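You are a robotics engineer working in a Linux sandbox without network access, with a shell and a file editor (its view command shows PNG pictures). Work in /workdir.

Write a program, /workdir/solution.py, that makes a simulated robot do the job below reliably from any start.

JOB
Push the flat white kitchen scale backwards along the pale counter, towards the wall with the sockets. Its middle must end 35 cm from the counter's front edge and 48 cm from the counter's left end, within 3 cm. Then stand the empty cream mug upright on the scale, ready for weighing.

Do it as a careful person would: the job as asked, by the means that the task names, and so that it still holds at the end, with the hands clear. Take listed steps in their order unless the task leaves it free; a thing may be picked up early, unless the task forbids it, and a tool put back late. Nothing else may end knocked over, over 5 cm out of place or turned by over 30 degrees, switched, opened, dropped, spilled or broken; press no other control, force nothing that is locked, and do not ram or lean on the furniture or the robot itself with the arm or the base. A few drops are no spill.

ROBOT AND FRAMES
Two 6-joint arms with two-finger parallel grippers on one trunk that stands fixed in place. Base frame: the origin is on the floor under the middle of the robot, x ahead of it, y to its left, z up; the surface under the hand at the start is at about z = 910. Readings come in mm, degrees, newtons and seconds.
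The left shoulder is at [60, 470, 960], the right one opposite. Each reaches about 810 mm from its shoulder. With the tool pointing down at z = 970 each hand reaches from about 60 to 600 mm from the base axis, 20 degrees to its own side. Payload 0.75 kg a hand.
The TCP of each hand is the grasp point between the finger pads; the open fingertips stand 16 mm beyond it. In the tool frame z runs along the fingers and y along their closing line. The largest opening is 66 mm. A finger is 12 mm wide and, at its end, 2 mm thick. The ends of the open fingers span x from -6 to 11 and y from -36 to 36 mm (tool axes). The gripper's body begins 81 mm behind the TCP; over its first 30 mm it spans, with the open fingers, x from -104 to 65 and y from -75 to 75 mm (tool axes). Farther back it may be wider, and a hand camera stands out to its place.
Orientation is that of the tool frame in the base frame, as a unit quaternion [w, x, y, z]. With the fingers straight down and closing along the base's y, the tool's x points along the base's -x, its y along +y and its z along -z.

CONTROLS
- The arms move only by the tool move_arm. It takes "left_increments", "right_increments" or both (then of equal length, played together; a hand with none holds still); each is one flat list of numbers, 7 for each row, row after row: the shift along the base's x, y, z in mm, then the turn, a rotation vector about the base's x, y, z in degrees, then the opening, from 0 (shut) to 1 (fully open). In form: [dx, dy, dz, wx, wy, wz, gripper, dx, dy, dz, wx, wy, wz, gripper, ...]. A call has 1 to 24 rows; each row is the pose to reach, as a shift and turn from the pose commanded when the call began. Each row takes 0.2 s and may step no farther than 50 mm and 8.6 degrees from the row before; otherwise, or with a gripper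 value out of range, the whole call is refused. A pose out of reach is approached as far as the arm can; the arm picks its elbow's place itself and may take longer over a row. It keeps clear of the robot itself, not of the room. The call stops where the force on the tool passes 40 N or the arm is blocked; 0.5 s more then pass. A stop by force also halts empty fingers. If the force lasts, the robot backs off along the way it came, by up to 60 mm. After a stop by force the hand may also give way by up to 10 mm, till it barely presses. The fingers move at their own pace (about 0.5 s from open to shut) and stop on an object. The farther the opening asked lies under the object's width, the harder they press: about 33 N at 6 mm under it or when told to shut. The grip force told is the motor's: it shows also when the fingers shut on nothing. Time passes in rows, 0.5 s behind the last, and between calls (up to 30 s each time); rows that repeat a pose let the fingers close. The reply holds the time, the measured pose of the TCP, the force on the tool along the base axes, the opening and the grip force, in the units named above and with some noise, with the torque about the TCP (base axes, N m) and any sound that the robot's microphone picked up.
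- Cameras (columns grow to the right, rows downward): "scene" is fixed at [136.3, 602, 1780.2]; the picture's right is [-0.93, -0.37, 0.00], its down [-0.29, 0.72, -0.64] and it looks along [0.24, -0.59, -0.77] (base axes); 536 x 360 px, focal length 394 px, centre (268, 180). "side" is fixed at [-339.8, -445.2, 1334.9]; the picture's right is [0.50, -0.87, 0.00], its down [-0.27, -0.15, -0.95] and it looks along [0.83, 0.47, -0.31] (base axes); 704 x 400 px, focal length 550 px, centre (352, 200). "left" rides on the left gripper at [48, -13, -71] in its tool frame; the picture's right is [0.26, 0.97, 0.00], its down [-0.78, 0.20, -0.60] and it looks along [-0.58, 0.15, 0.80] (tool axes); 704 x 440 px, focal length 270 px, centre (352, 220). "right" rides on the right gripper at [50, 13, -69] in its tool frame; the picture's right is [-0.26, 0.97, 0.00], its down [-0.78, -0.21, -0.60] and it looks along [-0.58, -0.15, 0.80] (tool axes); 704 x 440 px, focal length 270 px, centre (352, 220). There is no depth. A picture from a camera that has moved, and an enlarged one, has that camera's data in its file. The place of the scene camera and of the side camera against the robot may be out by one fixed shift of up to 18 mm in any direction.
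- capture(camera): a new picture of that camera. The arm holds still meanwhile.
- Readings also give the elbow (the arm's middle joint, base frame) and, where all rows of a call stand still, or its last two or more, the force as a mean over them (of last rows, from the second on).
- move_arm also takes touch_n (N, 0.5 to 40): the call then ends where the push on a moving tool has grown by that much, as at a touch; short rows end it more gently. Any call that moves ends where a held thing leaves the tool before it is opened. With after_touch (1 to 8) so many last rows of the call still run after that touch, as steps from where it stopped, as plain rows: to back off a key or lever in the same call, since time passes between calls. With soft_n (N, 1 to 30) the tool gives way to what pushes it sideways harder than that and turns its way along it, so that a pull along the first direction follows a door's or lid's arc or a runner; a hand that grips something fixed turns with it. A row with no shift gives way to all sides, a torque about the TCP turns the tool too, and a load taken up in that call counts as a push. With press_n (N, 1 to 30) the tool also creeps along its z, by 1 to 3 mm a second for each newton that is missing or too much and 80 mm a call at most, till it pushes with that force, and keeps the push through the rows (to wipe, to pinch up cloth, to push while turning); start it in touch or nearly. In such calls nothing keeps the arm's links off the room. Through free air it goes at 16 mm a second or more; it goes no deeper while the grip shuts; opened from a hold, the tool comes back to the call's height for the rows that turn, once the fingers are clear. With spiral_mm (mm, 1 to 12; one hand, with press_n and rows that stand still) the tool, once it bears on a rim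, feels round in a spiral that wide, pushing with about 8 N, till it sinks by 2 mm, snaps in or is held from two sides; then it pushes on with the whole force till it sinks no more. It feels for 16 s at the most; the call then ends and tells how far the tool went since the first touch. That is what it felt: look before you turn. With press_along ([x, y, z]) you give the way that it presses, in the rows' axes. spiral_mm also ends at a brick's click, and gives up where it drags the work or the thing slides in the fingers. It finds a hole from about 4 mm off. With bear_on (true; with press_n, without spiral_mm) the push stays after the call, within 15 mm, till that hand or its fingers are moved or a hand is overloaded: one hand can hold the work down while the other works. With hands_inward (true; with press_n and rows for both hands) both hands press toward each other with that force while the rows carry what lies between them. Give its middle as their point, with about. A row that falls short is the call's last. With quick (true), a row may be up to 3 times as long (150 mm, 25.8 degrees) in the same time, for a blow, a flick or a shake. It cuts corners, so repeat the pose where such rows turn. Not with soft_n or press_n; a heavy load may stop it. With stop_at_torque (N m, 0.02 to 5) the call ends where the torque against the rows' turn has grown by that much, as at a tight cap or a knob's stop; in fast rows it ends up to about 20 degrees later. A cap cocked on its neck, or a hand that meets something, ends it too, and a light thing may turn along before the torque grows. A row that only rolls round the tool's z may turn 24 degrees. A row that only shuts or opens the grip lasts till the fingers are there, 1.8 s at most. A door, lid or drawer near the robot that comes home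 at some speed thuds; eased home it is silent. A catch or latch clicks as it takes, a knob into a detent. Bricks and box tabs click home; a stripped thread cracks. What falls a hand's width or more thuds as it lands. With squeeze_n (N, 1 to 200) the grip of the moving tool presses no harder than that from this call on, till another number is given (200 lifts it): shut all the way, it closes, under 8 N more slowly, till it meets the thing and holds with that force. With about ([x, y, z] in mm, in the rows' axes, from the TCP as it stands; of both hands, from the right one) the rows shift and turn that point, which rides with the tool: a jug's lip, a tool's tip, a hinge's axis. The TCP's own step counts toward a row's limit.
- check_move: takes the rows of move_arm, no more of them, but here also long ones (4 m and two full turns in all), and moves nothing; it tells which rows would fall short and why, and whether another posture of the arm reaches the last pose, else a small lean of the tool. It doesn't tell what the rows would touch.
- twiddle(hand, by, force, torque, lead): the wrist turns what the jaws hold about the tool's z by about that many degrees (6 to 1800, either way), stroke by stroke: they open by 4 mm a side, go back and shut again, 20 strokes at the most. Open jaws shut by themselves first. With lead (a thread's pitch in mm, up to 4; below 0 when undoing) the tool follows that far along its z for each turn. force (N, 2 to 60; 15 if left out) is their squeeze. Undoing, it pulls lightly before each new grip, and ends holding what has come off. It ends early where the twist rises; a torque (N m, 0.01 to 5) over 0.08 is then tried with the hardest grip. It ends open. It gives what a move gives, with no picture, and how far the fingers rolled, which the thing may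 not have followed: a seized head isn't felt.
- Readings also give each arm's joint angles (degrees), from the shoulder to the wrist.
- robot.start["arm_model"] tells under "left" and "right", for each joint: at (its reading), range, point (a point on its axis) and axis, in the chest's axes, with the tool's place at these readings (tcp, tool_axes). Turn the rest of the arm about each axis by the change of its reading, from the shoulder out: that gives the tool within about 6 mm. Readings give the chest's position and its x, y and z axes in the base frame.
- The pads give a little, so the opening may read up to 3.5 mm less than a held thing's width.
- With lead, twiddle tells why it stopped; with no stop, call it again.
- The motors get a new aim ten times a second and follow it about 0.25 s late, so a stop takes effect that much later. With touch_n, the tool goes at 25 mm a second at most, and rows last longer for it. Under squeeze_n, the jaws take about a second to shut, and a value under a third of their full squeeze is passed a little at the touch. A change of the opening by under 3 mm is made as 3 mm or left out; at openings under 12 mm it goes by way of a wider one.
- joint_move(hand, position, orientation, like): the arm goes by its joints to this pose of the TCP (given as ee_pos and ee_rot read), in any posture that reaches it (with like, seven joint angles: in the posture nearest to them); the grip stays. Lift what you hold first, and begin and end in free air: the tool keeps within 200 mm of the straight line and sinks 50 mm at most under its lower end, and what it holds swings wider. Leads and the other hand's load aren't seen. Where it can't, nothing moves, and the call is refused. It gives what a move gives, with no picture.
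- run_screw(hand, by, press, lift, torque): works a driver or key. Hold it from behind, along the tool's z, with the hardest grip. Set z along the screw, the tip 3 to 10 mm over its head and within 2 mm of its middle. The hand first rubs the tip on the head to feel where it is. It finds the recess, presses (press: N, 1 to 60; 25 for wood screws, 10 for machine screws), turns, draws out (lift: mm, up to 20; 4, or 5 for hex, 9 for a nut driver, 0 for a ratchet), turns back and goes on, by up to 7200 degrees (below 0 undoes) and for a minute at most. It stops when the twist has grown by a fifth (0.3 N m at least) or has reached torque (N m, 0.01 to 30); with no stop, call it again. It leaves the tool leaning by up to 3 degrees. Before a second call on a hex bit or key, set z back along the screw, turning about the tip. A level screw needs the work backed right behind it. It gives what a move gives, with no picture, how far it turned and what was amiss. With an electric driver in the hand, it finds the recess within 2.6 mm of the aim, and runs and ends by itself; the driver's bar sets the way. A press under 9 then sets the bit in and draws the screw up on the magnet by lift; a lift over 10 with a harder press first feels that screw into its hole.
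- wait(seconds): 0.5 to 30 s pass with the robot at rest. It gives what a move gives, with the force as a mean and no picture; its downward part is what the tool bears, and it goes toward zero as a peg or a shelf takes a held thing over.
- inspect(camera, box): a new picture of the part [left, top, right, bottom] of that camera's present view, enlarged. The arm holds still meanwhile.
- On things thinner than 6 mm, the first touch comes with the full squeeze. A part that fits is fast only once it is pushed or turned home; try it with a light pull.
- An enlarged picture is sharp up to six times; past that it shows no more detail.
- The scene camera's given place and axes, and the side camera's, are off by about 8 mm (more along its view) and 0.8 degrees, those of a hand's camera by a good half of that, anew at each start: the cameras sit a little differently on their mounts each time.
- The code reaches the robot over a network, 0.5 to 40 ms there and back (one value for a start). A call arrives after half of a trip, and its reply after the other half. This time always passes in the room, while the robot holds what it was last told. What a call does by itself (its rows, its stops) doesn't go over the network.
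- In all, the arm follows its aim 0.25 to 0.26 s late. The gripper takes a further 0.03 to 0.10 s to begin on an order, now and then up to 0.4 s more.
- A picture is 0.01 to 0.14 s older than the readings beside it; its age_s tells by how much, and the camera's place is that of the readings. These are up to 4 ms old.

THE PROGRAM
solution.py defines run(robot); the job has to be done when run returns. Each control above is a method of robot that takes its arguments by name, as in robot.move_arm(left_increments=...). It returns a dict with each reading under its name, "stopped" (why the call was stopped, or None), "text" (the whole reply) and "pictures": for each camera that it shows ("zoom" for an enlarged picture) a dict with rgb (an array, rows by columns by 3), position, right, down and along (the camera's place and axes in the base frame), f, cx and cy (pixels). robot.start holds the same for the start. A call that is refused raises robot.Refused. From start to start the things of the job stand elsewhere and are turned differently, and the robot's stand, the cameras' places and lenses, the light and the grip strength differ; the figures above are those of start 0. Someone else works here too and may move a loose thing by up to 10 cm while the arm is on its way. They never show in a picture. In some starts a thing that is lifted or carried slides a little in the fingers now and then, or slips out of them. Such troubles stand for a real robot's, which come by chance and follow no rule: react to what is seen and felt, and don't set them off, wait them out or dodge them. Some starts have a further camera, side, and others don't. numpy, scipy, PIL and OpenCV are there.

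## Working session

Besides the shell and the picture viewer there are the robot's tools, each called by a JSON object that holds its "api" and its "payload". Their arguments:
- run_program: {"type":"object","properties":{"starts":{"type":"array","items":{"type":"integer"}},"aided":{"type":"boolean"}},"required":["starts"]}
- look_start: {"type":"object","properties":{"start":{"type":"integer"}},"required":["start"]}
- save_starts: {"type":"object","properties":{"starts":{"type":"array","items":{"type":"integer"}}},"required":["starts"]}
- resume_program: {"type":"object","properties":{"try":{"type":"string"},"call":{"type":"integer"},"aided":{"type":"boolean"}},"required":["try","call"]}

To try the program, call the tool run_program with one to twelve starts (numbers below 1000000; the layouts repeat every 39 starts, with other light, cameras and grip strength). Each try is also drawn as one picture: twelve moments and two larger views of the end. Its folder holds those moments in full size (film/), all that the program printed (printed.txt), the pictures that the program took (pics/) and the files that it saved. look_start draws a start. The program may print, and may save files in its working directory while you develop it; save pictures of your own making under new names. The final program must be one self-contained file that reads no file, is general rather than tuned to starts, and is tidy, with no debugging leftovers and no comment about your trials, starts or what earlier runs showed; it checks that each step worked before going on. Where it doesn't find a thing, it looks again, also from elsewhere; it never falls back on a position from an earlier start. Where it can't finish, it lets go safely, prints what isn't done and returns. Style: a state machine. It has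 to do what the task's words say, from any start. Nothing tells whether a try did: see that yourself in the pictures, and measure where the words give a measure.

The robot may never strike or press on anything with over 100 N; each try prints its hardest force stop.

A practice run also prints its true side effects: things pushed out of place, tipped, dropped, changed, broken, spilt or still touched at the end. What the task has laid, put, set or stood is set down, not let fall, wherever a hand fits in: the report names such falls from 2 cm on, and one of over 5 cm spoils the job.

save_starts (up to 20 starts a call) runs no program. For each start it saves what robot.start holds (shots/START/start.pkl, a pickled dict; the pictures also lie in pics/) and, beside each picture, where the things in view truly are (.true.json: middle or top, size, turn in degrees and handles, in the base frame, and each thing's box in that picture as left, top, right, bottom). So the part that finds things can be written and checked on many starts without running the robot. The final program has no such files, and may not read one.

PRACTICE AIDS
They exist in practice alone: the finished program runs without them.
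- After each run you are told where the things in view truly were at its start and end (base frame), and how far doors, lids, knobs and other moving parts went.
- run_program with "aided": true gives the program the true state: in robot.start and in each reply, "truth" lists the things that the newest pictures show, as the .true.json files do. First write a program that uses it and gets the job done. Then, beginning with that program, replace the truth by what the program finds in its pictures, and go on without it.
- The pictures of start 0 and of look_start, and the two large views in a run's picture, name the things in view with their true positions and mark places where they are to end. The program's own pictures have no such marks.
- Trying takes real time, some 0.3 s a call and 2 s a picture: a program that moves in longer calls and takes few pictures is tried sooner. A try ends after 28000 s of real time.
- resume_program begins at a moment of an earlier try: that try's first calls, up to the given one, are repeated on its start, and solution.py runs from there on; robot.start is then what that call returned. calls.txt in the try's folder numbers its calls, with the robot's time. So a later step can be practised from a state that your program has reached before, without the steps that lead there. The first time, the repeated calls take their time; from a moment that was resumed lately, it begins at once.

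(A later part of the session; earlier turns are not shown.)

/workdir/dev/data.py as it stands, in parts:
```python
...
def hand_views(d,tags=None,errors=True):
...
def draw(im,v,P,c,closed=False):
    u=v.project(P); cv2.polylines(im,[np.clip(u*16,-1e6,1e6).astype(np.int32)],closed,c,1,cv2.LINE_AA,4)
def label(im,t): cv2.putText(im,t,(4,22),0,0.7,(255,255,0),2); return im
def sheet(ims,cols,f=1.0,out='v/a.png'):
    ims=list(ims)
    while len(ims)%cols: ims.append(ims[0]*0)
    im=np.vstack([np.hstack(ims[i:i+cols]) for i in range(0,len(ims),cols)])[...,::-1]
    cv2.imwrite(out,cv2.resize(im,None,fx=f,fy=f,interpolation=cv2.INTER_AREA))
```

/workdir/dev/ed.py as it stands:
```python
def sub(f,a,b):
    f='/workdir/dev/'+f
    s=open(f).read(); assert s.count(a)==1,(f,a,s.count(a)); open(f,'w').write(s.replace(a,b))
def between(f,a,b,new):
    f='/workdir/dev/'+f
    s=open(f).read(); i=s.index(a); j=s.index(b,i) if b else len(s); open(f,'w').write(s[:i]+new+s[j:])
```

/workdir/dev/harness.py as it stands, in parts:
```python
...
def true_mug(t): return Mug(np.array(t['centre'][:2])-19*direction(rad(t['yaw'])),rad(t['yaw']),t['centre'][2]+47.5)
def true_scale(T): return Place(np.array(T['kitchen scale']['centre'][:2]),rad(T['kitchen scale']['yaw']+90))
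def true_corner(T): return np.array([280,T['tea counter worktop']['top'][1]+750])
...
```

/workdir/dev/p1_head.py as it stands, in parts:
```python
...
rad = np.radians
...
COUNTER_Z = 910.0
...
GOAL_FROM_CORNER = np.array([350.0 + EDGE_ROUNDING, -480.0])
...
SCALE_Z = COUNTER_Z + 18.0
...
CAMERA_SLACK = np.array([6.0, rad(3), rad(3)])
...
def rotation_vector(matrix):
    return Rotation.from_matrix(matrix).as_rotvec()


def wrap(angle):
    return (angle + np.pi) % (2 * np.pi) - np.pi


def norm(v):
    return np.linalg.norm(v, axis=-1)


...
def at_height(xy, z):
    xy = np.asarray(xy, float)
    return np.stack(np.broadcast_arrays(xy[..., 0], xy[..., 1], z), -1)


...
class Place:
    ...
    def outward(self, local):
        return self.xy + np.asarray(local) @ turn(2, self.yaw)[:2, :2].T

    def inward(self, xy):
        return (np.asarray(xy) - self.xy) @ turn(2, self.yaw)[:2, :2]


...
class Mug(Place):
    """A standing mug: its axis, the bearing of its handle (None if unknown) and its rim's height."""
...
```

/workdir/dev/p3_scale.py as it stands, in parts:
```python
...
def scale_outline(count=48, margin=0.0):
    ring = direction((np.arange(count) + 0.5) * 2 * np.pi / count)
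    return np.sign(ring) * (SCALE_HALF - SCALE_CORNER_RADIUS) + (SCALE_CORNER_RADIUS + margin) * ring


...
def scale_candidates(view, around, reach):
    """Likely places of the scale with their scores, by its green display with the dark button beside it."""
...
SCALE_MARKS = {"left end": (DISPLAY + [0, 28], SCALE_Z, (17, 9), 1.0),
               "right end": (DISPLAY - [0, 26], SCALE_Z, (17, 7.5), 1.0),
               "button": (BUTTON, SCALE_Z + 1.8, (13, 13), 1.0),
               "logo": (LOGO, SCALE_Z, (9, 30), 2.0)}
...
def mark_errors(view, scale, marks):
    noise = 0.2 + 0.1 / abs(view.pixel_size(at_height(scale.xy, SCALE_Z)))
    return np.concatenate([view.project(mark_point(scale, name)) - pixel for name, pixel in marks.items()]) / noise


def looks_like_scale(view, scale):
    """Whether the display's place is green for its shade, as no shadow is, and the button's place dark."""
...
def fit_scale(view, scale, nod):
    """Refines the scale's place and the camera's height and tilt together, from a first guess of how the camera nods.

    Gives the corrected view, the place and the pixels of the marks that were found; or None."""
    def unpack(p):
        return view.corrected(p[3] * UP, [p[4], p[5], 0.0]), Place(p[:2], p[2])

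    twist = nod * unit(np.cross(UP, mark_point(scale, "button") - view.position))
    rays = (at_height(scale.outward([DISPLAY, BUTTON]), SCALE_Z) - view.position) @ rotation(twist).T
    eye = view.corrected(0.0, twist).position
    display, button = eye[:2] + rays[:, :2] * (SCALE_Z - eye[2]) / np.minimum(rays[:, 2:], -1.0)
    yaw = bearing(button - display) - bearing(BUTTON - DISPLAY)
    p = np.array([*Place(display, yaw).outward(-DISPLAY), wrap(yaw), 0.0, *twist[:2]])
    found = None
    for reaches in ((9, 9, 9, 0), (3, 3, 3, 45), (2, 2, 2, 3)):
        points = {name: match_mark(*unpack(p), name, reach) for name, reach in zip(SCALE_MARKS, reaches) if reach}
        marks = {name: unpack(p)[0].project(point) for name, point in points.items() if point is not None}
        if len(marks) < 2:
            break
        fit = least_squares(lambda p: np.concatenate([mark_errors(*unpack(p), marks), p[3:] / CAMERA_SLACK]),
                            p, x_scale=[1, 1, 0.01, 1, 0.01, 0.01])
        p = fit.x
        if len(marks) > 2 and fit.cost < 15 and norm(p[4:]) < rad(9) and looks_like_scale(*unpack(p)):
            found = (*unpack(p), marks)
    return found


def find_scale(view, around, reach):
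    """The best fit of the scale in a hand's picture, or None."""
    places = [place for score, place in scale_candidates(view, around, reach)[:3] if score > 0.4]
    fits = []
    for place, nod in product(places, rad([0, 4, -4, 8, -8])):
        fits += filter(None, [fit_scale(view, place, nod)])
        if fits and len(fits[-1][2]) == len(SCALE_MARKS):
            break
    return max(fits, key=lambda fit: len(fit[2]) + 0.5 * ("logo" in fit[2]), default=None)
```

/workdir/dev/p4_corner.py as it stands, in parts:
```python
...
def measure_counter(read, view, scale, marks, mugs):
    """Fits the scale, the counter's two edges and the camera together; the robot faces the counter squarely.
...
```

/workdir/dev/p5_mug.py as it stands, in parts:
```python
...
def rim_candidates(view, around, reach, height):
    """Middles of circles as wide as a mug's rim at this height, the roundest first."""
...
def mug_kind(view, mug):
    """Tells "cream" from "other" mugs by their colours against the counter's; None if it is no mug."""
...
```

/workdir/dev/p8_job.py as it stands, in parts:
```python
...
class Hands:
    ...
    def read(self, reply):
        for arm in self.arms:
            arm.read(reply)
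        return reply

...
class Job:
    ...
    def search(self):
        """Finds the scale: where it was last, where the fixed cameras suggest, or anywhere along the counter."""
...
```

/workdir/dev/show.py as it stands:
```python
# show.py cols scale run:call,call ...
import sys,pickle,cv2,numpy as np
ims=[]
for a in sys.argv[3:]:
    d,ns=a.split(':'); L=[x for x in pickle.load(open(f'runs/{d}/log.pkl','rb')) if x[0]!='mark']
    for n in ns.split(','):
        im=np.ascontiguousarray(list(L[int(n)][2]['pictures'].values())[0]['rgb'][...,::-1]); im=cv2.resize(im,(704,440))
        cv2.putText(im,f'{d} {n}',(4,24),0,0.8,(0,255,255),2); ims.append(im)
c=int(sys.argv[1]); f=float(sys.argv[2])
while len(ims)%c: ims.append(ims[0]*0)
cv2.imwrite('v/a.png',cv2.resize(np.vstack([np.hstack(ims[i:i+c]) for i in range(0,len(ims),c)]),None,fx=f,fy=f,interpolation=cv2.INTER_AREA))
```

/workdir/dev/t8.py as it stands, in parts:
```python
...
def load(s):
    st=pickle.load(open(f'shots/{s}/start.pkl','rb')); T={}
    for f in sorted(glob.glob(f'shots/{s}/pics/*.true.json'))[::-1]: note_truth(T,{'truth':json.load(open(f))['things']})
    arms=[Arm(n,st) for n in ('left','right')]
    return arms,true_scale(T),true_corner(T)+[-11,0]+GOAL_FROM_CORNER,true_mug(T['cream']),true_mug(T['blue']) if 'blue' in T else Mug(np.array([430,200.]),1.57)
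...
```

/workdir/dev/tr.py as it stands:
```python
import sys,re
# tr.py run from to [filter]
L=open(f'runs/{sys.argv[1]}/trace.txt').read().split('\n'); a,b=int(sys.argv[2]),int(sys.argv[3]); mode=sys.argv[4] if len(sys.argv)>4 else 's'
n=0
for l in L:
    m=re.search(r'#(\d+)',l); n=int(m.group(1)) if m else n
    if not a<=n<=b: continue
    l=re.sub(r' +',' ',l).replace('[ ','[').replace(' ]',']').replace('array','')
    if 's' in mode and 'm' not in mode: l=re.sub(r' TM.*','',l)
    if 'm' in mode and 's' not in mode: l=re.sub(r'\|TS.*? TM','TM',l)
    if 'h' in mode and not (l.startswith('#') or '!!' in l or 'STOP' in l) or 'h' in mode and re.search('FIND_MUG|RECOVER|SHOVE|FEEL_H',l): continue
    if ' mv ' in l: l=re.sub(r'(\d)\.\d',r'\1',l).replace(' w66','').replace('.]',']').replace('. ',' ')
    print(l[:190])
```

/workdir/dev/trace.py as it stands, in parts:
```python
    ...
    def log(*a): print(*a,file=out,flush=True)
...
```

```bash
cd /workdir && python3 dev/tr.py 017_start49 128 150 m | cut -c1-150; python3 dev/show.py 3 0.6 017_start49:143,146,162 017_start84:124,126,130 2>&1 | tail -1; python3 - <<'E'
import pickle
L=[x for x in pickle.load(open('/workdir/runs/017_start49/log.pkl','rb')) if x[0]!='mark']
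print([(i,x[0][:3]) for i,x in enumerate(L) if 138<i<156])
for i in range(147,156):
    r=L[i][2]; print(i,r.get('right_ee_pos'),r.get('right_width'),r.get('right_grip_force'),r['text'][-90:].replace('\n',' | '))
E
```

```text
 #128 pic right TM[403.3 118.9] z910.0 t0 d[-1.8 -4.3]-3
 drift [0. 0.]
 #129 mv r at[480 -141 937] err[1 1 2] F[-13 -10 -0] 
 #130 mv r at[492 -142 933] err[-1 -0 -0] F[-18 -13 -1] 
 #131 pic right TM[403.3 118.9] z910.0 t0 d[-1.8 -4.3]-3
 drift [-0. 1.]
 #132 mv r at[508 -140 932] err[-2 1 -0] F[-20 -12 -1] 
 #133 pic right TM[403.3 118.9] z910.0 t0 d[-1.8 -4.3]-3
 drift [-0.1 3.]
 #134 mv r at[500 -143 952] err[2 -1 -3] F[15 10 -2] 
 #135 mv r at[479 -141 983] err[1 0 1] F[15 12 0] 
#135 213s SURVEY TM[403.3 118.9] z910.0 t0 d[-1.8 -4.3]-3
 #139 pic left TM[403.3 118.9] z910.0 t0 d[-1.8 -4.3]-3
 trust l dP[0. 0. -0.3] dA[0.4 -0.4 0.6] tw[2. 0.1 -0.2] tcp[0. 0. -7.6] calTrue
#139 223s FIND_MUG TM[403.3 118.9] z910.0 t0 d[-1.8 -4.3]-3
#139 223s CHOOSE miss[1.9 -4.7] others[([374.5, 246.7])] lit4 TM[403.3 118.9] z910.0 t0 d[-1.8 -4.3]-3
#139 223s PICK_UP right s1 t42 h72 turn-24 to[625.2 -130.7]1023.0 TM[403.3 118.9] z910.0 t0 d[-1.8 -4.3]-3
 #140 mv l at[267 481 1140] err[-2 1 0] F[9 -2 10] w65 
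 #141 mv r at[366 92 1060] err[-2 6 -14] F[-14 -23 -9] BIG sag[0 0 0 -0 -0 0] 
 #142 mv r at[370 83 1068] err[1 -2 -3] F[12 20 5] 
 #143 pic right TM[403.3 118.9] z910.0 t0 d[-1.8 -4.3]-3
 trust r dP[0. 0. 0.9] dA[-1.5 -2.6 0.] tw[-1.5 -2.6 0.] tcp[0. 0. 0.9] calTrue
 #144 mv r at[368 121 1042] err[-1 0 2] F[-10 -20 -5] 
 #145 pic right TM[403.3 118.9] z910.0 t0 d[2.3 -7.7]-3
 trust r dP[0. 0. -2.6] dA[-0. 0.7 -0.] tw[-1.6 -1.9 0.] tcp[0. 0. -1.7] calTrue
 #146 mv r at[369 128 993] err[-2 -0 -5] F[-2 -2 4] 
 #147 mv r at[373 128 1001] err[2 -0 3] F[-9 -15 -4] 
 #148 mv r at[367 128 992] err[-3 0 -6] F[-2 -4 -5] 
#149 242s CARRY TM[398.1 120.1] z906.0 t5 d[5.9 -9.9]-4
 #150 mv r at[374 127 1017] err[3 -0 1] F[-10 -16 -10] w7 
IndexError: list index out of range
[(139, 'cap'), (140, 'mov'), (141, 'mov'), (142, 'mov'), (143, 'cap'), (144, 'mov'), (145, 'cap'), (146, 'mov'), (147, 'mov'), (148, 'mov'), (149, 'mov'), (150, 'mov'), (151, 'mov'), (152, 'mov'), (153, 'mov'), (154, 'wai'), (155, 'mov')]
147 [373.9, 128.2, 1003.5] 66.0 0.1 osition: [0.0, 0.1, 960.0] | chest axes: [[1.0, 0.0, 0.0], [0.0, 1.0, 0.0], [0.0, 0.0, 1.0]]
148 [367.9, 128.8, 993.9] 66.0 0.1 osition: [0.0, 0.1, 960.0] | chest axes: [[1.0, 0.0, 0.0], [0.0, 1.0, 0.0], [0.0, 0.0, 1.0]]
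149 [367.4, 128.7, 994.1] 8.2 33.3 osition: [0.0, 0.1, 960.0] | chest axes: [[1.0, 0.0, 0.0], [0.0, 1.0, 0.0], [0.0, 0.0, 1.0]]
150 [374.4, 127.6, 1019.3] 7.9 32.8 osition: [0.0, 0.1, 960.0] | chest axes: [[1.0, 0.0, 0.0], [0.0, 1.0, 0.0], [0.0, 0.0, 1.0]]
151 [369.3, 127.1, 1017.1] 7.9 32.5 osition: [0.0, 0.1, 960.0] | chest axes: [[1.0, 0.0, 0.0], [0.0, 1.0, 0.0], [0.0, 0.0, 1.0]]
152 [552.4, -46.7, 1038.1] 4.3 33.0 : [0.1, 0.1, 960.0] | chest axes: [[1.0, 0.0, -0.0001], [0.0, 1.0, 0.0], [0.0001, 0.0, 1.0]]
153 [554.1, -46.4, 1042.9] 20.2 0.1 osition: [0.0, 0.1, 960.0] | chest axes: [[1.0, 0.0, 0.0], [0.0, 1.0, 0.0], [0.0, 0.0, 1.0]]
154 [554.1, -46.4, 1042.9] 20.2 0.2 osition: [0.0, 0.1, 960.0] | chest axes: [[1.0, 0.0, 0.0], [0.0, 1.0, 0.0], [0.0, 0.0, 1.0]]
155 [553.9, -46.6, 1044.9] 66.0 0.1 osition: [0.0, 0.1, 960.0] | chest axes: [[1.0, 0.0, 0.0], [0.0, 1.0, 0.0], [0.0, 0.0, 1.0]]
```

```bash
cd /workdir && python3 dev/show.py 3 0.6 017_start49:145,162,165 017_start84:124,126,130; python3 - <<'E'
exec(open('dev/data.py').read())
for tag,a,v,rgb,T in hand_views('runs/017_start84',('find_mug',)):
    M=true_mug(T['cream']); S=true_scale(T); S.xy=S.xy+[8.6,-6.5]
    if a.n<120: continue
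    print(a.n,[(rim,round(float(s),2),np.round(S.inward(xy)),mug_kind(v,Mug(xy,None,rim))) for rim in (1005,1023) for s,xy in rim_candidates(v,M.xy,(30,30),rim)[:1]])
E
```

```text
124 [(1005, 0.75, array([-107.,    9.]), 'cream'), (1023, 0.81, array([-116.,   22.]), 'cream')]
126 [(1005, 0.81, array([-99.,  11.]), 'cream'), (1023, 0.81, array([-109.,   22.]), 'cream')]
128 [(1005, 0.74, array([-92.,  17.]), 'cream'), (1023, 0.69, array([-109.,   22.]), 'cream')]
130 []
132 [(1005, 0.41, array([-61.,  30.]), 'cream'), (1023, 0.65, array([-94.,  25.]), 'cream')]
135 [(1005, 0.86, array([-110.,   13.]), 'cream'), (1023, 0.84, array([-121.,   23.]), 'cream')]
```

View /workdir/v/a.png

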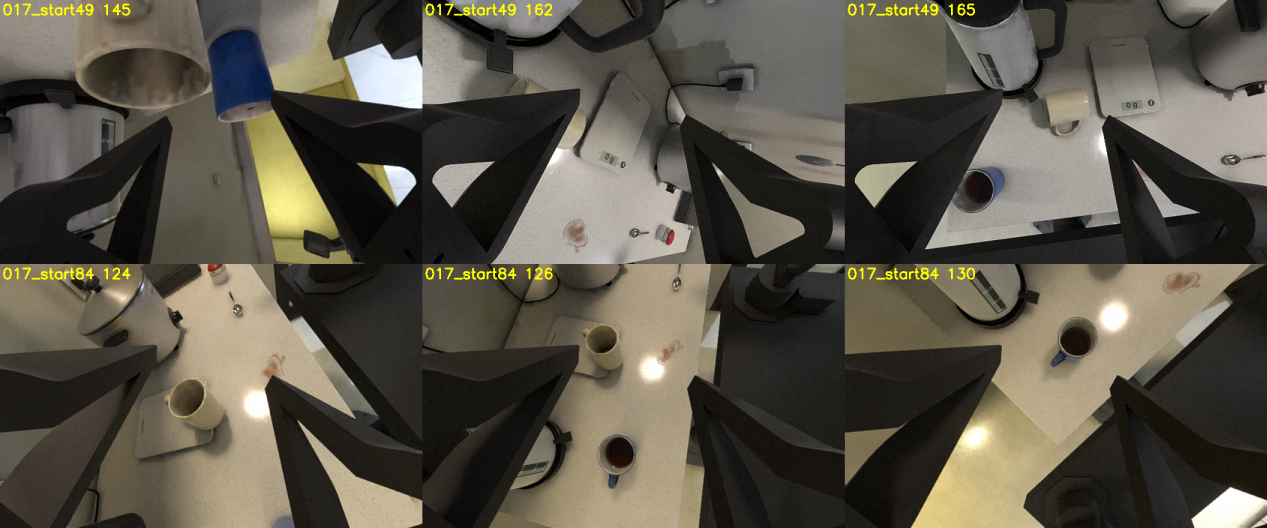

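```bash
cd /workdir && python3 dev/tr.py 017_start79 8 50 m | cut -c1-160; echo; grep -B3 -A1 STOP runs/017_start54/trace.txt | sed -E 's/ +/ /g; s/TM.*//' | cut -c1-160
```

```text
 #8 pic left TM[415.2 133.6] z910.0 t0
 trust l dP[0. -0. 5.8] dA[-0.4 3.2 -0.] tw[-0.4 3.2 -0.] tcp[0. -0. 5.8] calTrue
#8 14s SURVEY TM[415.2 133.6] z910.0 t0
 #11 pic left TM[415.2 133.6] z910.0 t0
 #13 pic left TM[415.2 133.6] z910.0 t0 d[-31.7 -2.]-2
 trust l dP[0. 0. 9.6] dA[-0.1 5.1 1.9] tw[-0.5 8.3 1.9] tcp[0. -0. 15.4] calTrue
#13 24s FIND_MUG TM[415.2 133.6] z910.0 t0 d[-30.2 3.5]-2
#13 24s CHOOSE miss[180.6 -101.8] others[([475. , 248.6])] lit39 TM[415.2 133.6] z910.0 t0 d[-30.2 3.5]-2
#13 24s PICK_UP right s1 t48 h60 turn0 to[400. -218.5]1005.0 TM[415.2 133.6] z910.0 t0 d[-30.2 3.5]-2
 #14 mv l at[268 476 1136] err[-1 -3 -3] F[8 -0 11] 
 #15 mv r at[309 121 1069] err[-12 5 -10] F[-9 -24 -7] BIG sag[1 -0 0 -1 -0 1] 
 #16 pic right TM[415.2 133.6] z910.0 t0 d[-30.2 3.5]-2
 trust r dP[0. 0. -5.8] dA[-3.3 -0.5 0.] tw[-3.3 -0.5 0.] tcp[0. 0. -5.8] calTrue
 #17 mv r at[374 150 1039] err[-0 -1 -2] F[-12 -25 -5] 
 #18 pic right TM[415.2 133.6] z910.0 t0 d[-6.6 2.2]-2
 trust r dP[0. 0. -2.1] dA[0.7 -0. 0.] tw[-2.6 -0.5 -0.] tcp[0. 0. -7.9] calTrue
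 #19 mv r at[379 161 994] err[-1 0 -5] F[-2 -4 2] 
 #20 mv r at[382 161 1012] err[1 0 12] F[-4 -7 -1] 
 #21 mv r at[379 161 991] err[-1 1 -8] F[10 19 10] 
#22 64s CARRY TM[408.7 135.6] z907.0 t4 d[-0.1 -1.]4
 #23 mv r at[380 158 1021] err[-0 -2 -11] F[-1 -4 -2] w4 STOP stopped in row 7 (right hand): the force on the tool passed its limit 
 #24 mv r at[381 159 1042] err[0 -0 10] F[-4 -10 -5] w4 STOP stopped in row 3 (right hand): the force on the tool passed its limit 
 #25 mv r at[381 158 1028] err[0 -1 -3] F[0 1 -0] w4 
 #26 mv r at[380 160 1037] err[-0 -0 5] F[-3 -5 -6] w4 
 #27 mv r at[381 160 1030] err[1 0 -1] F[-3 -8 -7] w4 
 #28 pic right TM[427.6 152.2] z921.0 t24 d[-19.1 -17.5]-14
 #29 mv r at[379 153 1016] err[5 63 -28] F[-14 -29 -10] w4 BIG sag[0 -0 -0 -0 0 1] STOP stopped in row 2 (right hand): the force on the tool passed its limit 
 #30 mv r at[379 151 999] err[5 61 -44] F[-10 -20 -8] w4 BIG sag[0 -0 -0 -0 0 1] STOP stopped in row 3 (right hand): the force on the tool passed its limit 
 #31 mv r at[383 145 1000] err[8 55 -44] F[-14 -29 -10] w4 BIG sag[0 -0 -0 -0 0 1] STOP stopped in row 4 (right hand): the force on the tool passed its limit 
 #32 mv r at[377 147 1000] err[3 57 -44] F[-15 -31 -10] w4 BIG sag[0 -0 -0 -0 0 1] STOP stopped in row 4 (right hand): the force on the tool passed its limit 
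 #33 mv r at[382 141 1003] err[8 51 -41] F[-14 -29 -10] w4 BIG sag[0 -0 -0 -0 0 1] STOP stopped in row 4 (right hand): the force on the tool passed its limit 
 #34 mv r at[377 139 1028] err[2 49 -16] F[-14 -30 -11] w4 BIG sag[0 -0 -0 -0 0 1] STOP stopped in row 4 (right hand): the force on the tool passed its limit 
 !! Setback('the right hand was stopped on its way')
#34 78s RECOVER TM[422.6 130.2] z921.0 t24 d[-18.1 -39.6]-14
#42 89s FIND_MUG TM[437.1 150.1] z910.0 t0 d[-32.6 -59.5]-17
 #46 pic left TM[437.1 150.1] z910.0 t0 d[-32.6 -59.5]-17
 #48 pic left TM[437.1 150.1] z910.0 t0 d[-19.1 10.4]None
#48 103s CHOOSE miss[180.6 -101.8] others[([476.5, 261.])] lit39 TM[437.1 150.1] z910.0 t0 d[-26.6 10.4]-5
#48 103s PICK_UP left s1 t6 h72 turn0 to[345. 231.5]1005.0 TM[437.1 150.1] z910.0 t0 d[-26.6 10.4]-5
 #49 mv l at[397 160 1105] err[0 -0 -2] F[-16 17 -14] 
 #50 pic left TM[437.1 150.1] z910.0 t0 d[-26.6 10.4]-5
 trust l dP[0. 0. -6.3] dA[-2.5 -0.4 0.] tw[-2.5 -0.4 0.] tcp[0. 0. -6.3] calTrue

 #31 mv r at[ 327.1 -356.6 933.9] err[-0.4 0.3 0.2] F[-10.6 -3.7 -0.4] w66.0 
 #32 pic right |TS[ 422. -290.]0 d[-1.9 -1.2]0.4 
 drift [0.5 1.2]
 #33 mv r at[ 340.9 -349.5 932. ] err[-10.7 -6. -1.7] F[8.5 2.2 3. ] w66.0 STOP stopped in row 5 (right hand): the force on the tool passed its limit 
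 #34 pic right |TS[ 434. -285.]-1 d[-0.6 1.2]1.4 
 drift [-1.7 -0.5]
 #35 mv r at[ 347.8 -346.1 931.9] err[-3.8 -2.6 -3.3] F[9.4 2.6 5.3] w66.0 STOP stopped in row 3 (right hand): the force on the tool passed its limit 
 #36 pic right |TS[ 440. -282.]-1 d[0.1 2. ]1.4 
 drift [-1.5 -0.8]
 #37 mv r at[ 355.2 -341.1 931.8] err[-20.5 -11. -4.9] F[9.7 3.2 2.8] w66.0 BIG sag[ 0.5 0.4 -0.2 -0.9 -1.1 1.1] STOP stopped in row 4 (right hand): the force o
 #38 pic right |TS[ 447. -277.]0 d[0.9 1.3]0.4 
```

```bash
cd /workdir && python3 - <<'E'
import re,glob,numpy as np
np.set_printoptions(precision=1,suppress=True,linewidth=200)
R=[];E=[]
for f in sorted(glob.glob('runs/01[3457]_*/trace.txt')):
    for l in open(f):
        if 'CHOOSE' in l:
            l=re.sub(r'\s+',' ',l).replace('[ ','[').replace(' ]',']')
            m=re.search(r'miss\[(\S+) (\S+)\].*TS\[(\S+) (\S+)\]\S+ d\[(\S+) (\S+)\].*TM.* d\[(\S+) (\S+)\]',l)
            if m: R.append([float(x) for x in m.groups()]); E.append(f[5:16]+l[:6])
R=np.array(R); print(len(R))
for n,c in (('scale',R[:,4:6]),('mug',R[:,6:8])): print(n,c.mean(0),c.std(0),np.percentile(np.abs(c),[90,99,100],axis=0).T)
print([ (e,r[4:6]) for e,r in zip(E,R) if np.hypot(*r[4:6])>24])
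E
grep -c STOP runs/01[3457]_*/trace.txt | grep -v ":0"; python3 dev/tr.py 017_start82 38 75 s | cut -c1-130
```

```text
223
scale [ 4.  -5.2] [7. 5.] [[10.7 34.1 43.8]
 [11.  20.1 23.2]]
mug [ 3.3 -3.6] [6.  5.7] [[10.1 25.7 31.6]
 [10.5 20.5 31.7]]
[('015_start80#212 3', array([  7. , -23.2])), ('015_start90#322 4', array([ 24.1, -11.7])), ('017_start79#13 24', array([-43.8,   9.3])), ('017_start79#48 10', array([-43.8,   9.3])), ('017_start79#77 14', array([-36.9,   4.7]))]
runs/013_start42/trace.txt:6
runs/013_start43/trace.txt:3
runs/013_start45/trace.txt:1
runs/013_start46/trace.txt:1
runs/013_start52/trace.txt:1
runs/017_start54/trace.txt:3
runs/017_start79/trace.txt:8
 #38 pic right |TS[547. -137.]1 d[-2.4 3.1]-0.6
 drift [0. 0.]
 #39 mv r at[455 -134 932] err[-0 0 -1] F[-15 -10 -0] 
 #40 pic right |TS[574. -136.]1 d[-1.6 2.3]-0.6
 drift [1. 1.]
 #41 mv r at[482 -135 932] err[-1 -0 -0] F[-17 -10 -0] 
 #42 pic right |TS[601. -136.]1 d[-1.5 2.5]-0.6
 drift [1. 1.]
 #43 mv r at[477 -136 956] err[5 -1 0] F[4 2 -7] 
 #44 mv r at[452 -137 980] err[-0 -2 -1] F[13 13 0] 
#44 56s SURVEY |TS[603. -136.]1 d[-3.5 2.5]-0.6
 #48 pic left |TS[603. -136.]1 d[-3.5 2.5]-0.6
 trust l dP[0. 0. -0.1] dA[-2.7 -1.3 0.2] tw[-2.7 2.5 4.8] tcp[0. 0. 2.1] calTrue
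#48 66s FIND_MUG |TS[603. -136.]1 d[5.9 -2.]-0.4
#48 66s CHOOSE miss[23.5 6.8] others[([388. , 251.3])] lit15 |TS[603. -136.]1 d[5.9 -2.]-0.4
#48 66s PUSH right hold30 tilt18 len24 top0 |TS[603. -136.]1 d[5.9 -2.]-0.4
 #49 mv l at[265 482 1141] err[-4 2 1] F[9 0 8] 
 #50 mv r at[459 -207 1079] err[0 2 -5] F[-11 -8 -5] 
 #51 mv r at[515 -210 1014] err[-1 0 -3] F[-7 -1 0] 
 #52 pic right |TS[603. -136.]1 d[5.9 -2.]-0.4
 trust r dP[0. 0. 23.7] dA[-2.7 5.5 0.5] tw[-2.7 5.5 0.5] tcp[0. 0. 23.7] calTrue
 #53 mv r at[475 -218 974] err[-5 1 -1] F[15 8 0] 
 #54 pic right |TS[603. -136.]1 d[4.4 5.2]-0.4
 drift None
 !! Setback("the scale isn't before the fingers")
#54 80s RECOVER |TS[603. -136.]1 d[4.4 5.2]-0.4
#54 80s SURVEY |TS[603. -136.]1 d[4.4 5.2]-0.4
 #58 pic left |TS[603. -136.]1 d[4.4 5.2]-0.4
 trust l dP[0. 0. -0.6] dA[-0. -0.4 0.6] tw[-2.7 2.1 5.4] tcp[0. 0. 1.5] calTrue
#58 89s FIND_MUG |TS[603. -136.]1 d[4.6 -2.5]-0.1
#58 89s CHOOSE miss[23. 4.6] others[([385. , 249.1])] lit30 |TS[603. -136.]1 d[4.6 -2.5]-0.1
#58 89s PUSH right hold30 tilt18 len23 top0 |TS[603. -136.]1 d[4.6 -2.5]-0.1
 #59 mv l at[268 483 1140] err[-2 3 0] F[9 -0 10] 
 #60 mv r at[453 -205 1079] err[-5 5 -4] F[-11 -8 -6] 
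 #61 mv r at[515 -210 1016] err[0 1 -0] F[-12 -5 -2] 
 #62 pic right |TS[603. -136.]1 d[4.6 -2.5]-0.1
 trust r dP[0. 0. 27.5] dA[-4. 6.1 0.2] tw[-4. 6.1 0.2] tcp[0. 0. 27.5] calTrue
 #63 mv r at[476 -222 973] err[-3 0 -2] F[15 7 0] 
 #64 pic right |TS[603. -136.]1 d[2.7 3.3]-0.1
 drift None
 !! Setback("the scale isn't before the fingers")
#64 102s RECOVER |TS[603. -136.]1 d[2.7 3.3]-0.1
#64 102s SURVEY |TS[603. -136.]1 d[2.7 3.3]-0.1
 #68 pic left |TS[603. -136.]1 d[2.7 3.3]-0.1
 trust l dP[0. 0. 0.2] dA[0.3 -0.2 0.1] tw[-2.4 1.9 5.6] tcp[0. 0. 1.7] calTrue
#68 112s FIND_MUG |TS[603. -136.]1 d[5.1 -1.]-0.3
#68 112s CHOOSE miss[23.2 5.5] others[([386.5, 251.4])] lit40 |TS[603. -136.]1 d[5.1 -1.]-0.3
#68 112s PUSH right hold30 tilt18 len24 top0 |TS[603. -136.]1 d[5.1 -1.]-0.3
 #69 mv l at[265 480 1140] err[-4 0 0] F[8 -0 10] 
 #70 mv r at[457 -199 1076] err[-1 10 -8] F[-10 -8 -4] 
 #71 mv r at[512 -211 1016] err[-2 -1 -0] F[-13 -6 -3] 
 #72 pic right |TS[603. -136.]1 d[5.1 -1.]-0.3
 trust r dP[0. 0. 26.2] dA[-3.4 5.6 0.5] tw[-3.4 5.6 0.5] tcp[0. 0. 26.2] calTrue
 #73 mv r at[476 -221 977] err[-4 0 1] F[13 7 -0] 
 #74 pic right |TS[603. -136.]1 d[4.5 4.1]-0.3
 drift None
 !! Setback("the scale isn't before the fingers")
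#74 124s RECOVER |TS[603. -136.]1 d[4.5 4.1]-0.3
#74 124s SURVEY |TS[603. -136.]1 d[4.5 4.1]-0.3
```

```bash
cd /workdir && cat > dev/t58.py <<'E'
exec(open('dev/data.py').read())
ims=[]
for arg in sys.argv[1:]:
    d,ns=arg.split(':'); ns=[int(n) for n in ns.split(',')]
    for tag,a,v,rgb,T in hand_views('runs/'+d):
        if a.n not in ns: continue
        S=true_scale(T); f=find_scale(v,S.xy,(230,230))
        if f:
            w,s,marks=f
            print(d,a.n,'tw0',np.degrees(rotation_vector(a.twist)),'dz',round(w.pivot[2]-v.pivot[2],1),'dA',np.degrees(rotation_vector(w.axes@v.axes.T)),'err',s.xy-S.xy,round(np.degrees(wrap(s.yaw-S.yaw)),1),list(marks),mark_errors(w,s,marks),'eye',v.position)
            draw(rgb,w,at_height(s.outward(scale_outline()),SCALE_Z),(255,0,0),True)
            for p in marks.values(): cv2.circle(rgb,tuple(np.round(p).astype(int)),3,(0,255,0),1)
            if tag=='survey':
                m=measure_counter(v,w,s,marks,[true_mug(T['cream']),true_mug(T['blue'])])
                if m:
                    print('    measured dz',round(m[0].pivot[2]-v.pivot[2],1),np.degrees(rotation_vector(m[0].axes@v.axes.T)),m[1].xy-S.xy,m[2]-true_corner(T),round(m[3],1))
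                    draw(rgb,m[0],at_height(m[2]+np.array([[260,0],[0,0],[0,-700]]),COUNTER_Z),(0,0,255))
        ims.append(label(rgb,f'{d} {a.n}'))
sheet(ims,2,0.9)
E
python3 dev/t58.py 017_start82:52 017_start79:8,11,13
```

```text
017_start82 52 tw0 [0. 0. 0.] dz 3.2 dA [0.2 1.  0. ] err [0.8 0.9] -0.4 ['left end', 'button', 'logo'] [ 0. -0. -0.  0. -0. -0.] eye [ 439.1 -231.2 1061.1]
017_start79 8 tw0 [0. 0. 0.] dz 5.8 dA [-0.4  3.2  0. ] err [-8.8 -5.4] -2.2 ['left end', 'right end', 'button', 'logo'] [-0.3 -0.8 -0.   1.9  0.5 -1.3 -0.2  0.3] eye [ 405.6   98.4 1109.6]
017_start79 11 tw0 [-0.4  3.2 -0. ] dz 11.9 dA [-2.2  5.2  0. ] err [-42.4  -0.6] 1.8 ['left end', 'right end', 'button', 'logo'] [-0.1 -2.   1.6  2.3 -0.6 -0.3 -0.9 -0. ] eye [ 369.9  335.8 1386. ]
    measured dz 12.2 [-2.3  5.2  2. ] [-30.8   0.7] [-42.8   1.3] 1.6
017_start79 13 tw0 [-0.4  3.2 -0. ] dz 11.7 dA [ 0.5  5.7 -0. ] err [-55.6  11.5] 2.6 ['left end', 'right end', 'button', 'logo'] [-0.1 -2.   1.4  2.5 -0.5 -0.6 -0.6  0.1] eye [ 396.7  240.9 1322.5]
    measured dz 9.6 [-0.1  5.1  1.9] [-43.8   9.3] [-58.1  11.5] 2.5
```

View /workdir/v/a.png

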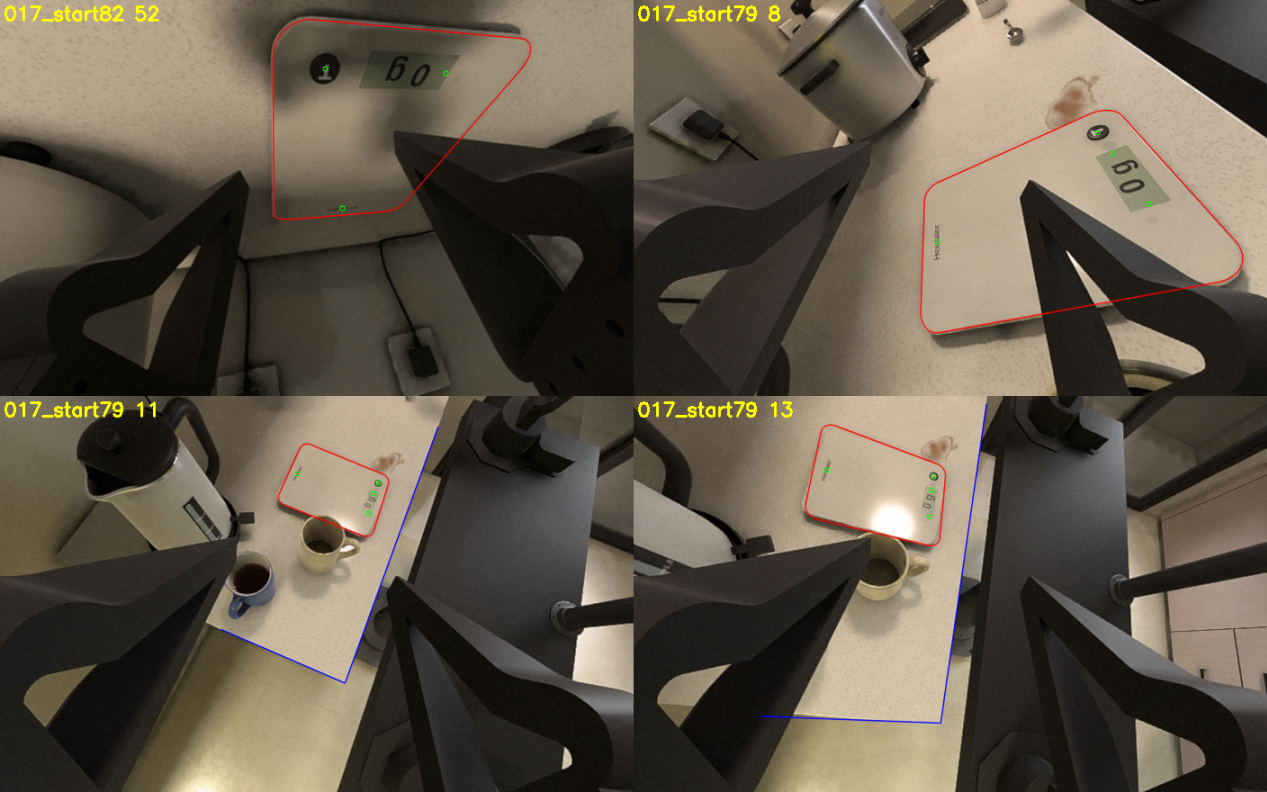

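```bash
cd /workdir && cat > dev/t59.py <<'E'
exec(open('dev/data.py').read())
out=[]
base_err=mark_errors
K=[1.0]
def mark_errors(view,scale,marks): return base_err(view,scale,marks)/K[0]
for d in sorted(sum([glob.glob(f'runs/{r}*') for r in sys.argv[2:]],[])):
    G=zip(hand_views(d,('survey',)),hand_views(d,('survey',),errors=False)); cnt=0
    for (tag,a,v,rgb,T),(_,_,raw,_,_) in G:
        if 'kitchen scale' not in T or 'cream' not in T or 'blue' not in T: continue
        cnt+=1
        if cnt>7: break
        S=true_scale(T); mugs=[true_mug(T['cream']),true_mug(T['blue'])]; row={}
        for name,view,k in (('trusted',v,1),('raw',raw,1),('raw1.7',raw,1.7),('raw3',raw,3)):
            K[0]=k
            f=find_scale(view,S.xy,(200,200)); m=f and measure_counter(view,*f,mugs)
            if m: row[name]=np.array([*(m[1].xy-S.xy),*((m[2]+GOAL_FROM_CORNER-m[1].xy)-(true_corner(T)+[350,-480]-S.xy)),m[3],np.degrees(wrap(m[1].yaw-S.yaw)),len(f[2])])
        out.append((d[5:],a.n,row))
pickle.dump(out,open(sys.argv[1],'wb'))
E
cat > dev/t60.py <<'E'
import pickle,glob,numpy as np
np.set_printoptions(precision=1,suppress=True,linewidth=200)
O=sum([pickle.load(open(f,'rb')) for f in glob.glob('/tmp/s?.pkl')],[]); print(len(O))
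for name in O[0][2] if 0 else sorted({k for o in O for k in o[2]}):
    R=np.array([o[2][name] for o in O if name in o[2]]); ok=R[R[:,4]<7]
    a=np.hypot(*(ok[:,:2]).T); r=np.hypot(*ok[:,2:4].T)
    print(name,len(R),len(ok),'abs mean',ok[:,:2].mean(0),'sd',ok[:,:2].std(0),np.percentile(a,[50,90,98,100]),'| rel mean',ok[:,2:4].mean(0),'sd',ok[:,2:4].std(0),np.percentile(r,[50,90,98,100]),'doubt',np.percentile(R[:,4],[50,90]))
E
export OMP_NUM_THREADS=1; (timeout 575 python3 dev/t59.py /tmp/s1.pkl 017 015 & timeout 575 python3 dev/t59.py /tmp/s2.pkl 014; wait); python3 dev/t60.py
```

```text
172
raw 160 154 abs mean [ 3.  -5.3] sd [7.4 4.2] [ 7.7 14.3 26.4 38.4] | rel mean [-3.6  1.6] sd [1.3 3. ] [ 4.7  6.7  8.  15.9] doubt [3.1 4.2]
raw1.7 161 154 abs mean [ 2.5 -5.2] sd [6.4 4.2] [ 7.6 14.1 19.3 30.8] | rel mean [-3.7  1.7] sd [1.6 2.7] [ 4.7  7.   8.9 16.1] doubt [3.9 5.1]
raw3 161 152 abs mean [ 1.6 -4.9] sd [5.9 4.5] [ 8.1 12.9 16.5 23.1] | rel mean [-3.8  1.5] sd [1.9 2.9] [ 4.5  7.4  9.6 16.9] doubt [5.2 6.1]
trusted 159 153 abs mean [ 3.  -5.3] sd [6.6 4.2] [ 7.5 13.7 21.7 44.7] | rel mean [-3.7  1.8] sd [1.1 2.9] [ 4.9  7.   8.  11.1] doubt [3.1 4.2]
```

```bash
cd /workdir && cat > /tmp/e10.py <<'E'
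import sys; sys.path.insert(0,'dev')
from ed import *
sub('p3_scale.py','''    noise = 0.2 + 0.1 / abs(view''','''    noise = 0.45 + 0.05 / abs(view''')
sub('p3_scale.py','''    Gives the corrected view, the place and the pixels of the marks that were found; or None."""''','''    Gives the fit's merit, the corrected view, the place and the pixels of the marks that were found; or None."""''')
sub('p3_scale.py','''        if len(marks) > 2 and fit.cost < 15 and norm(p[4:]) < rad(9) and looks_like_scale(*unpack(p)):
            found = (*unpack(p), marks)''','''        if len(marks) > 2 and fit.cost < MOST_COST and looks_like_scale(*unpack(p)):
            found = len(marks) + 0.5 * ("logo" in marks) - fit.cost / 5, *unpack(p), marks''')
between('p3_scale.py','''    """The best fit of the scale in a hand's picture''',None,'''    """The corrected view, the scale's place and its marks from the best fit in a hand's picture; or None."""
    places = [place for score, place in scale_candidates(view, around, reach)[:3] if score > 0.4]
    fits = []
    for place, nod in product(places, rad([0, 4, -4, 8, -8])):
        fits += filter(None, [fit_scale(view, place, nod)])
        if fits and fits[-1][0] > len(SCALE_MARKS):
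            break
    return max(fits, key=lambda fit: fit[0])[1:] if fits else None
''')
E
python3 /tmp/e10.py; cat > dev/t61.py <<'E'
exec(open('dev/data.py').read())
MOST_COST=15
out=[]; rng=np.random.default_rng(0)
for d in sorted(sum([glob.glob(f'runs/{r}*') for r in sys.argv[2:]],[])):
    for tag,a,v,rgb,T in hand_views(d,('push',)):
        if 'kitchen scale' not in T or norm(a.shift)>0: continue
        S=true_scale(T)
        for rep in range(2):
            f=find_scale(v,S.xy+rng.normal(0,4,2),(230,230))
            if f:
                w,s,marks=f; tw=rotation_vector(w.axes@v.axes.T); dz=w.pivot[2]-v.pivot[2]
                cost=0.5*((mark_errors(w,s,marks)**2).sum()+((np.array([dz,*tw[:2]])/CAMERA_SLACK)**2).sum())
                out.append((d[7:],a.n,len(marks),'logo' in marks,cost,dz,np.degrees(norm(tw)),norm(s.xy-S.xy),np.degrees(wrap(s.yaw-S.yaw))))
            else: out.append((d[7:],a.n,0))
pickle.dump(out,open(sys.argv[1],'wb'))
E
export OMP_NUM_THREADS=1; (timeout 575 python3 dev/t61.py /tmp/q1.pkl 017 015 016 & timeout 575 python3 dev/t61.py /tmp/q2.pkl 014 013; wait); python3 - <<'E'
import pickle,glob,numpy as np
np.set_printoptions(precision=1,suppress=True,linewidth=200)
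O=sum([pickle.load(open(f,'rb')) for f in glob.glob('/tmp/q?.pkl')],[]); F=[o for o in O if o[2]]
print(len(O),len(F),sum(o[2]==4 for o in F),sum(not o[3] for o in F))
R=np.array([o[4:] for o in F]); print(np.percentile(np.abs(R),[50,90,98,100],axis=0))
for o in F:
    if o[4]>3.5 or o[7]>25 or abs(o[8])>6: print(o[:4],np.array(o[4:]))
print(sorted({o[:2] for o in O if not o[2]}))
E
```

```text
268 268 248 4
[[ 1.3  2.7  1.3  4.6  0.6]
 [ 3.2  7.7  4.1 12.2  3. ]
 [ 5.5 14.3  5.2 17.5  5. ]
 [10.9 24.7  6.2 21.9  6.8]]
('3_start43', 43, 4, True) [ 5.8 17.6  1.4  3.9 -0.1]
('3_start43', 43, 4, True) [ 5.8 17.6  1.4  3.9 -0.1]
('3_start56', 13, 4, True) [ 4.2 10.4  3.3 13.4 -3.1]
('3_start56', 13, 4, True) [ 4.2 10.4  3.3 13.4 -3.1]
('4_start41', 22, 4, True) [  4.6 -15.1   2.3  21.9  -2.7]
('4_start41', 22, 4, True) [  4.6 -15.1   2.3  21.9  -2.7]
('4_start51', 66, 4, True) [ 4.7  8.5  3.6  8.3 -0.8]
('4_start51', 66, 4, True) [ 4.7  8.5  3.6  8.3 -0.8]
('4_start56', 14, 3, False) [ 0.9  3.9  0.  17.3 -6.7]
('4_start56', 14, 3, False) [ 0.9  3.9  0.  17.3 -6.8]
('4_start56', 16, 4, True) [ 5.7 10.   3.7 16.3 -3. ]
('4_start56', 16, 4, True) [ 5.6 10.   3.7 16.3 -3. ]
('5_start97', 14, 4, True) [ 5.1 10.1  3.8  4.  -0.2]
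('5_start97', 14, 4, True) [ 5.1 10.1  3.8  4.  -0.2]
('6_start81', 52, 4, True) [5.  2.5 3.1 3.2 0.4]
('6_start81', 52, 4, True) [5.  2.5 3.1 3.2 0.4]
('7_start79', 80, 4, True) [ 5.4 -9.3  6.2  3.3 -0.7]
('7_start79', 80, 4, True) [ 5.4 -9.3  6.2  3.3 -0.7]
('7_start81', 52, 4, True) [ 4.4  2.1  3.1  3.2 -0. ]
('7_start81', 52, 4, True) [ 4.4  2.1  3.1  3.2 -0. ]
('7_start82', 82, 4, True) [ 10.9 -24.7   5.    5.1   1.1]
('7_start82', 82, 4, True) [ 10.9 -24.7   5.    5.1   1.1]
('7_start96', 120, 4, True) [ 5.4  6.2  1.2 12.4  0. ]
('7_start96', 154, 4, True) [ 4.8 12.8  1.3  8.4 -0.2]
('7_start96', 154, 4, True) [ 5.2 12.6  1.5  8.4 -0.2]
[]
```

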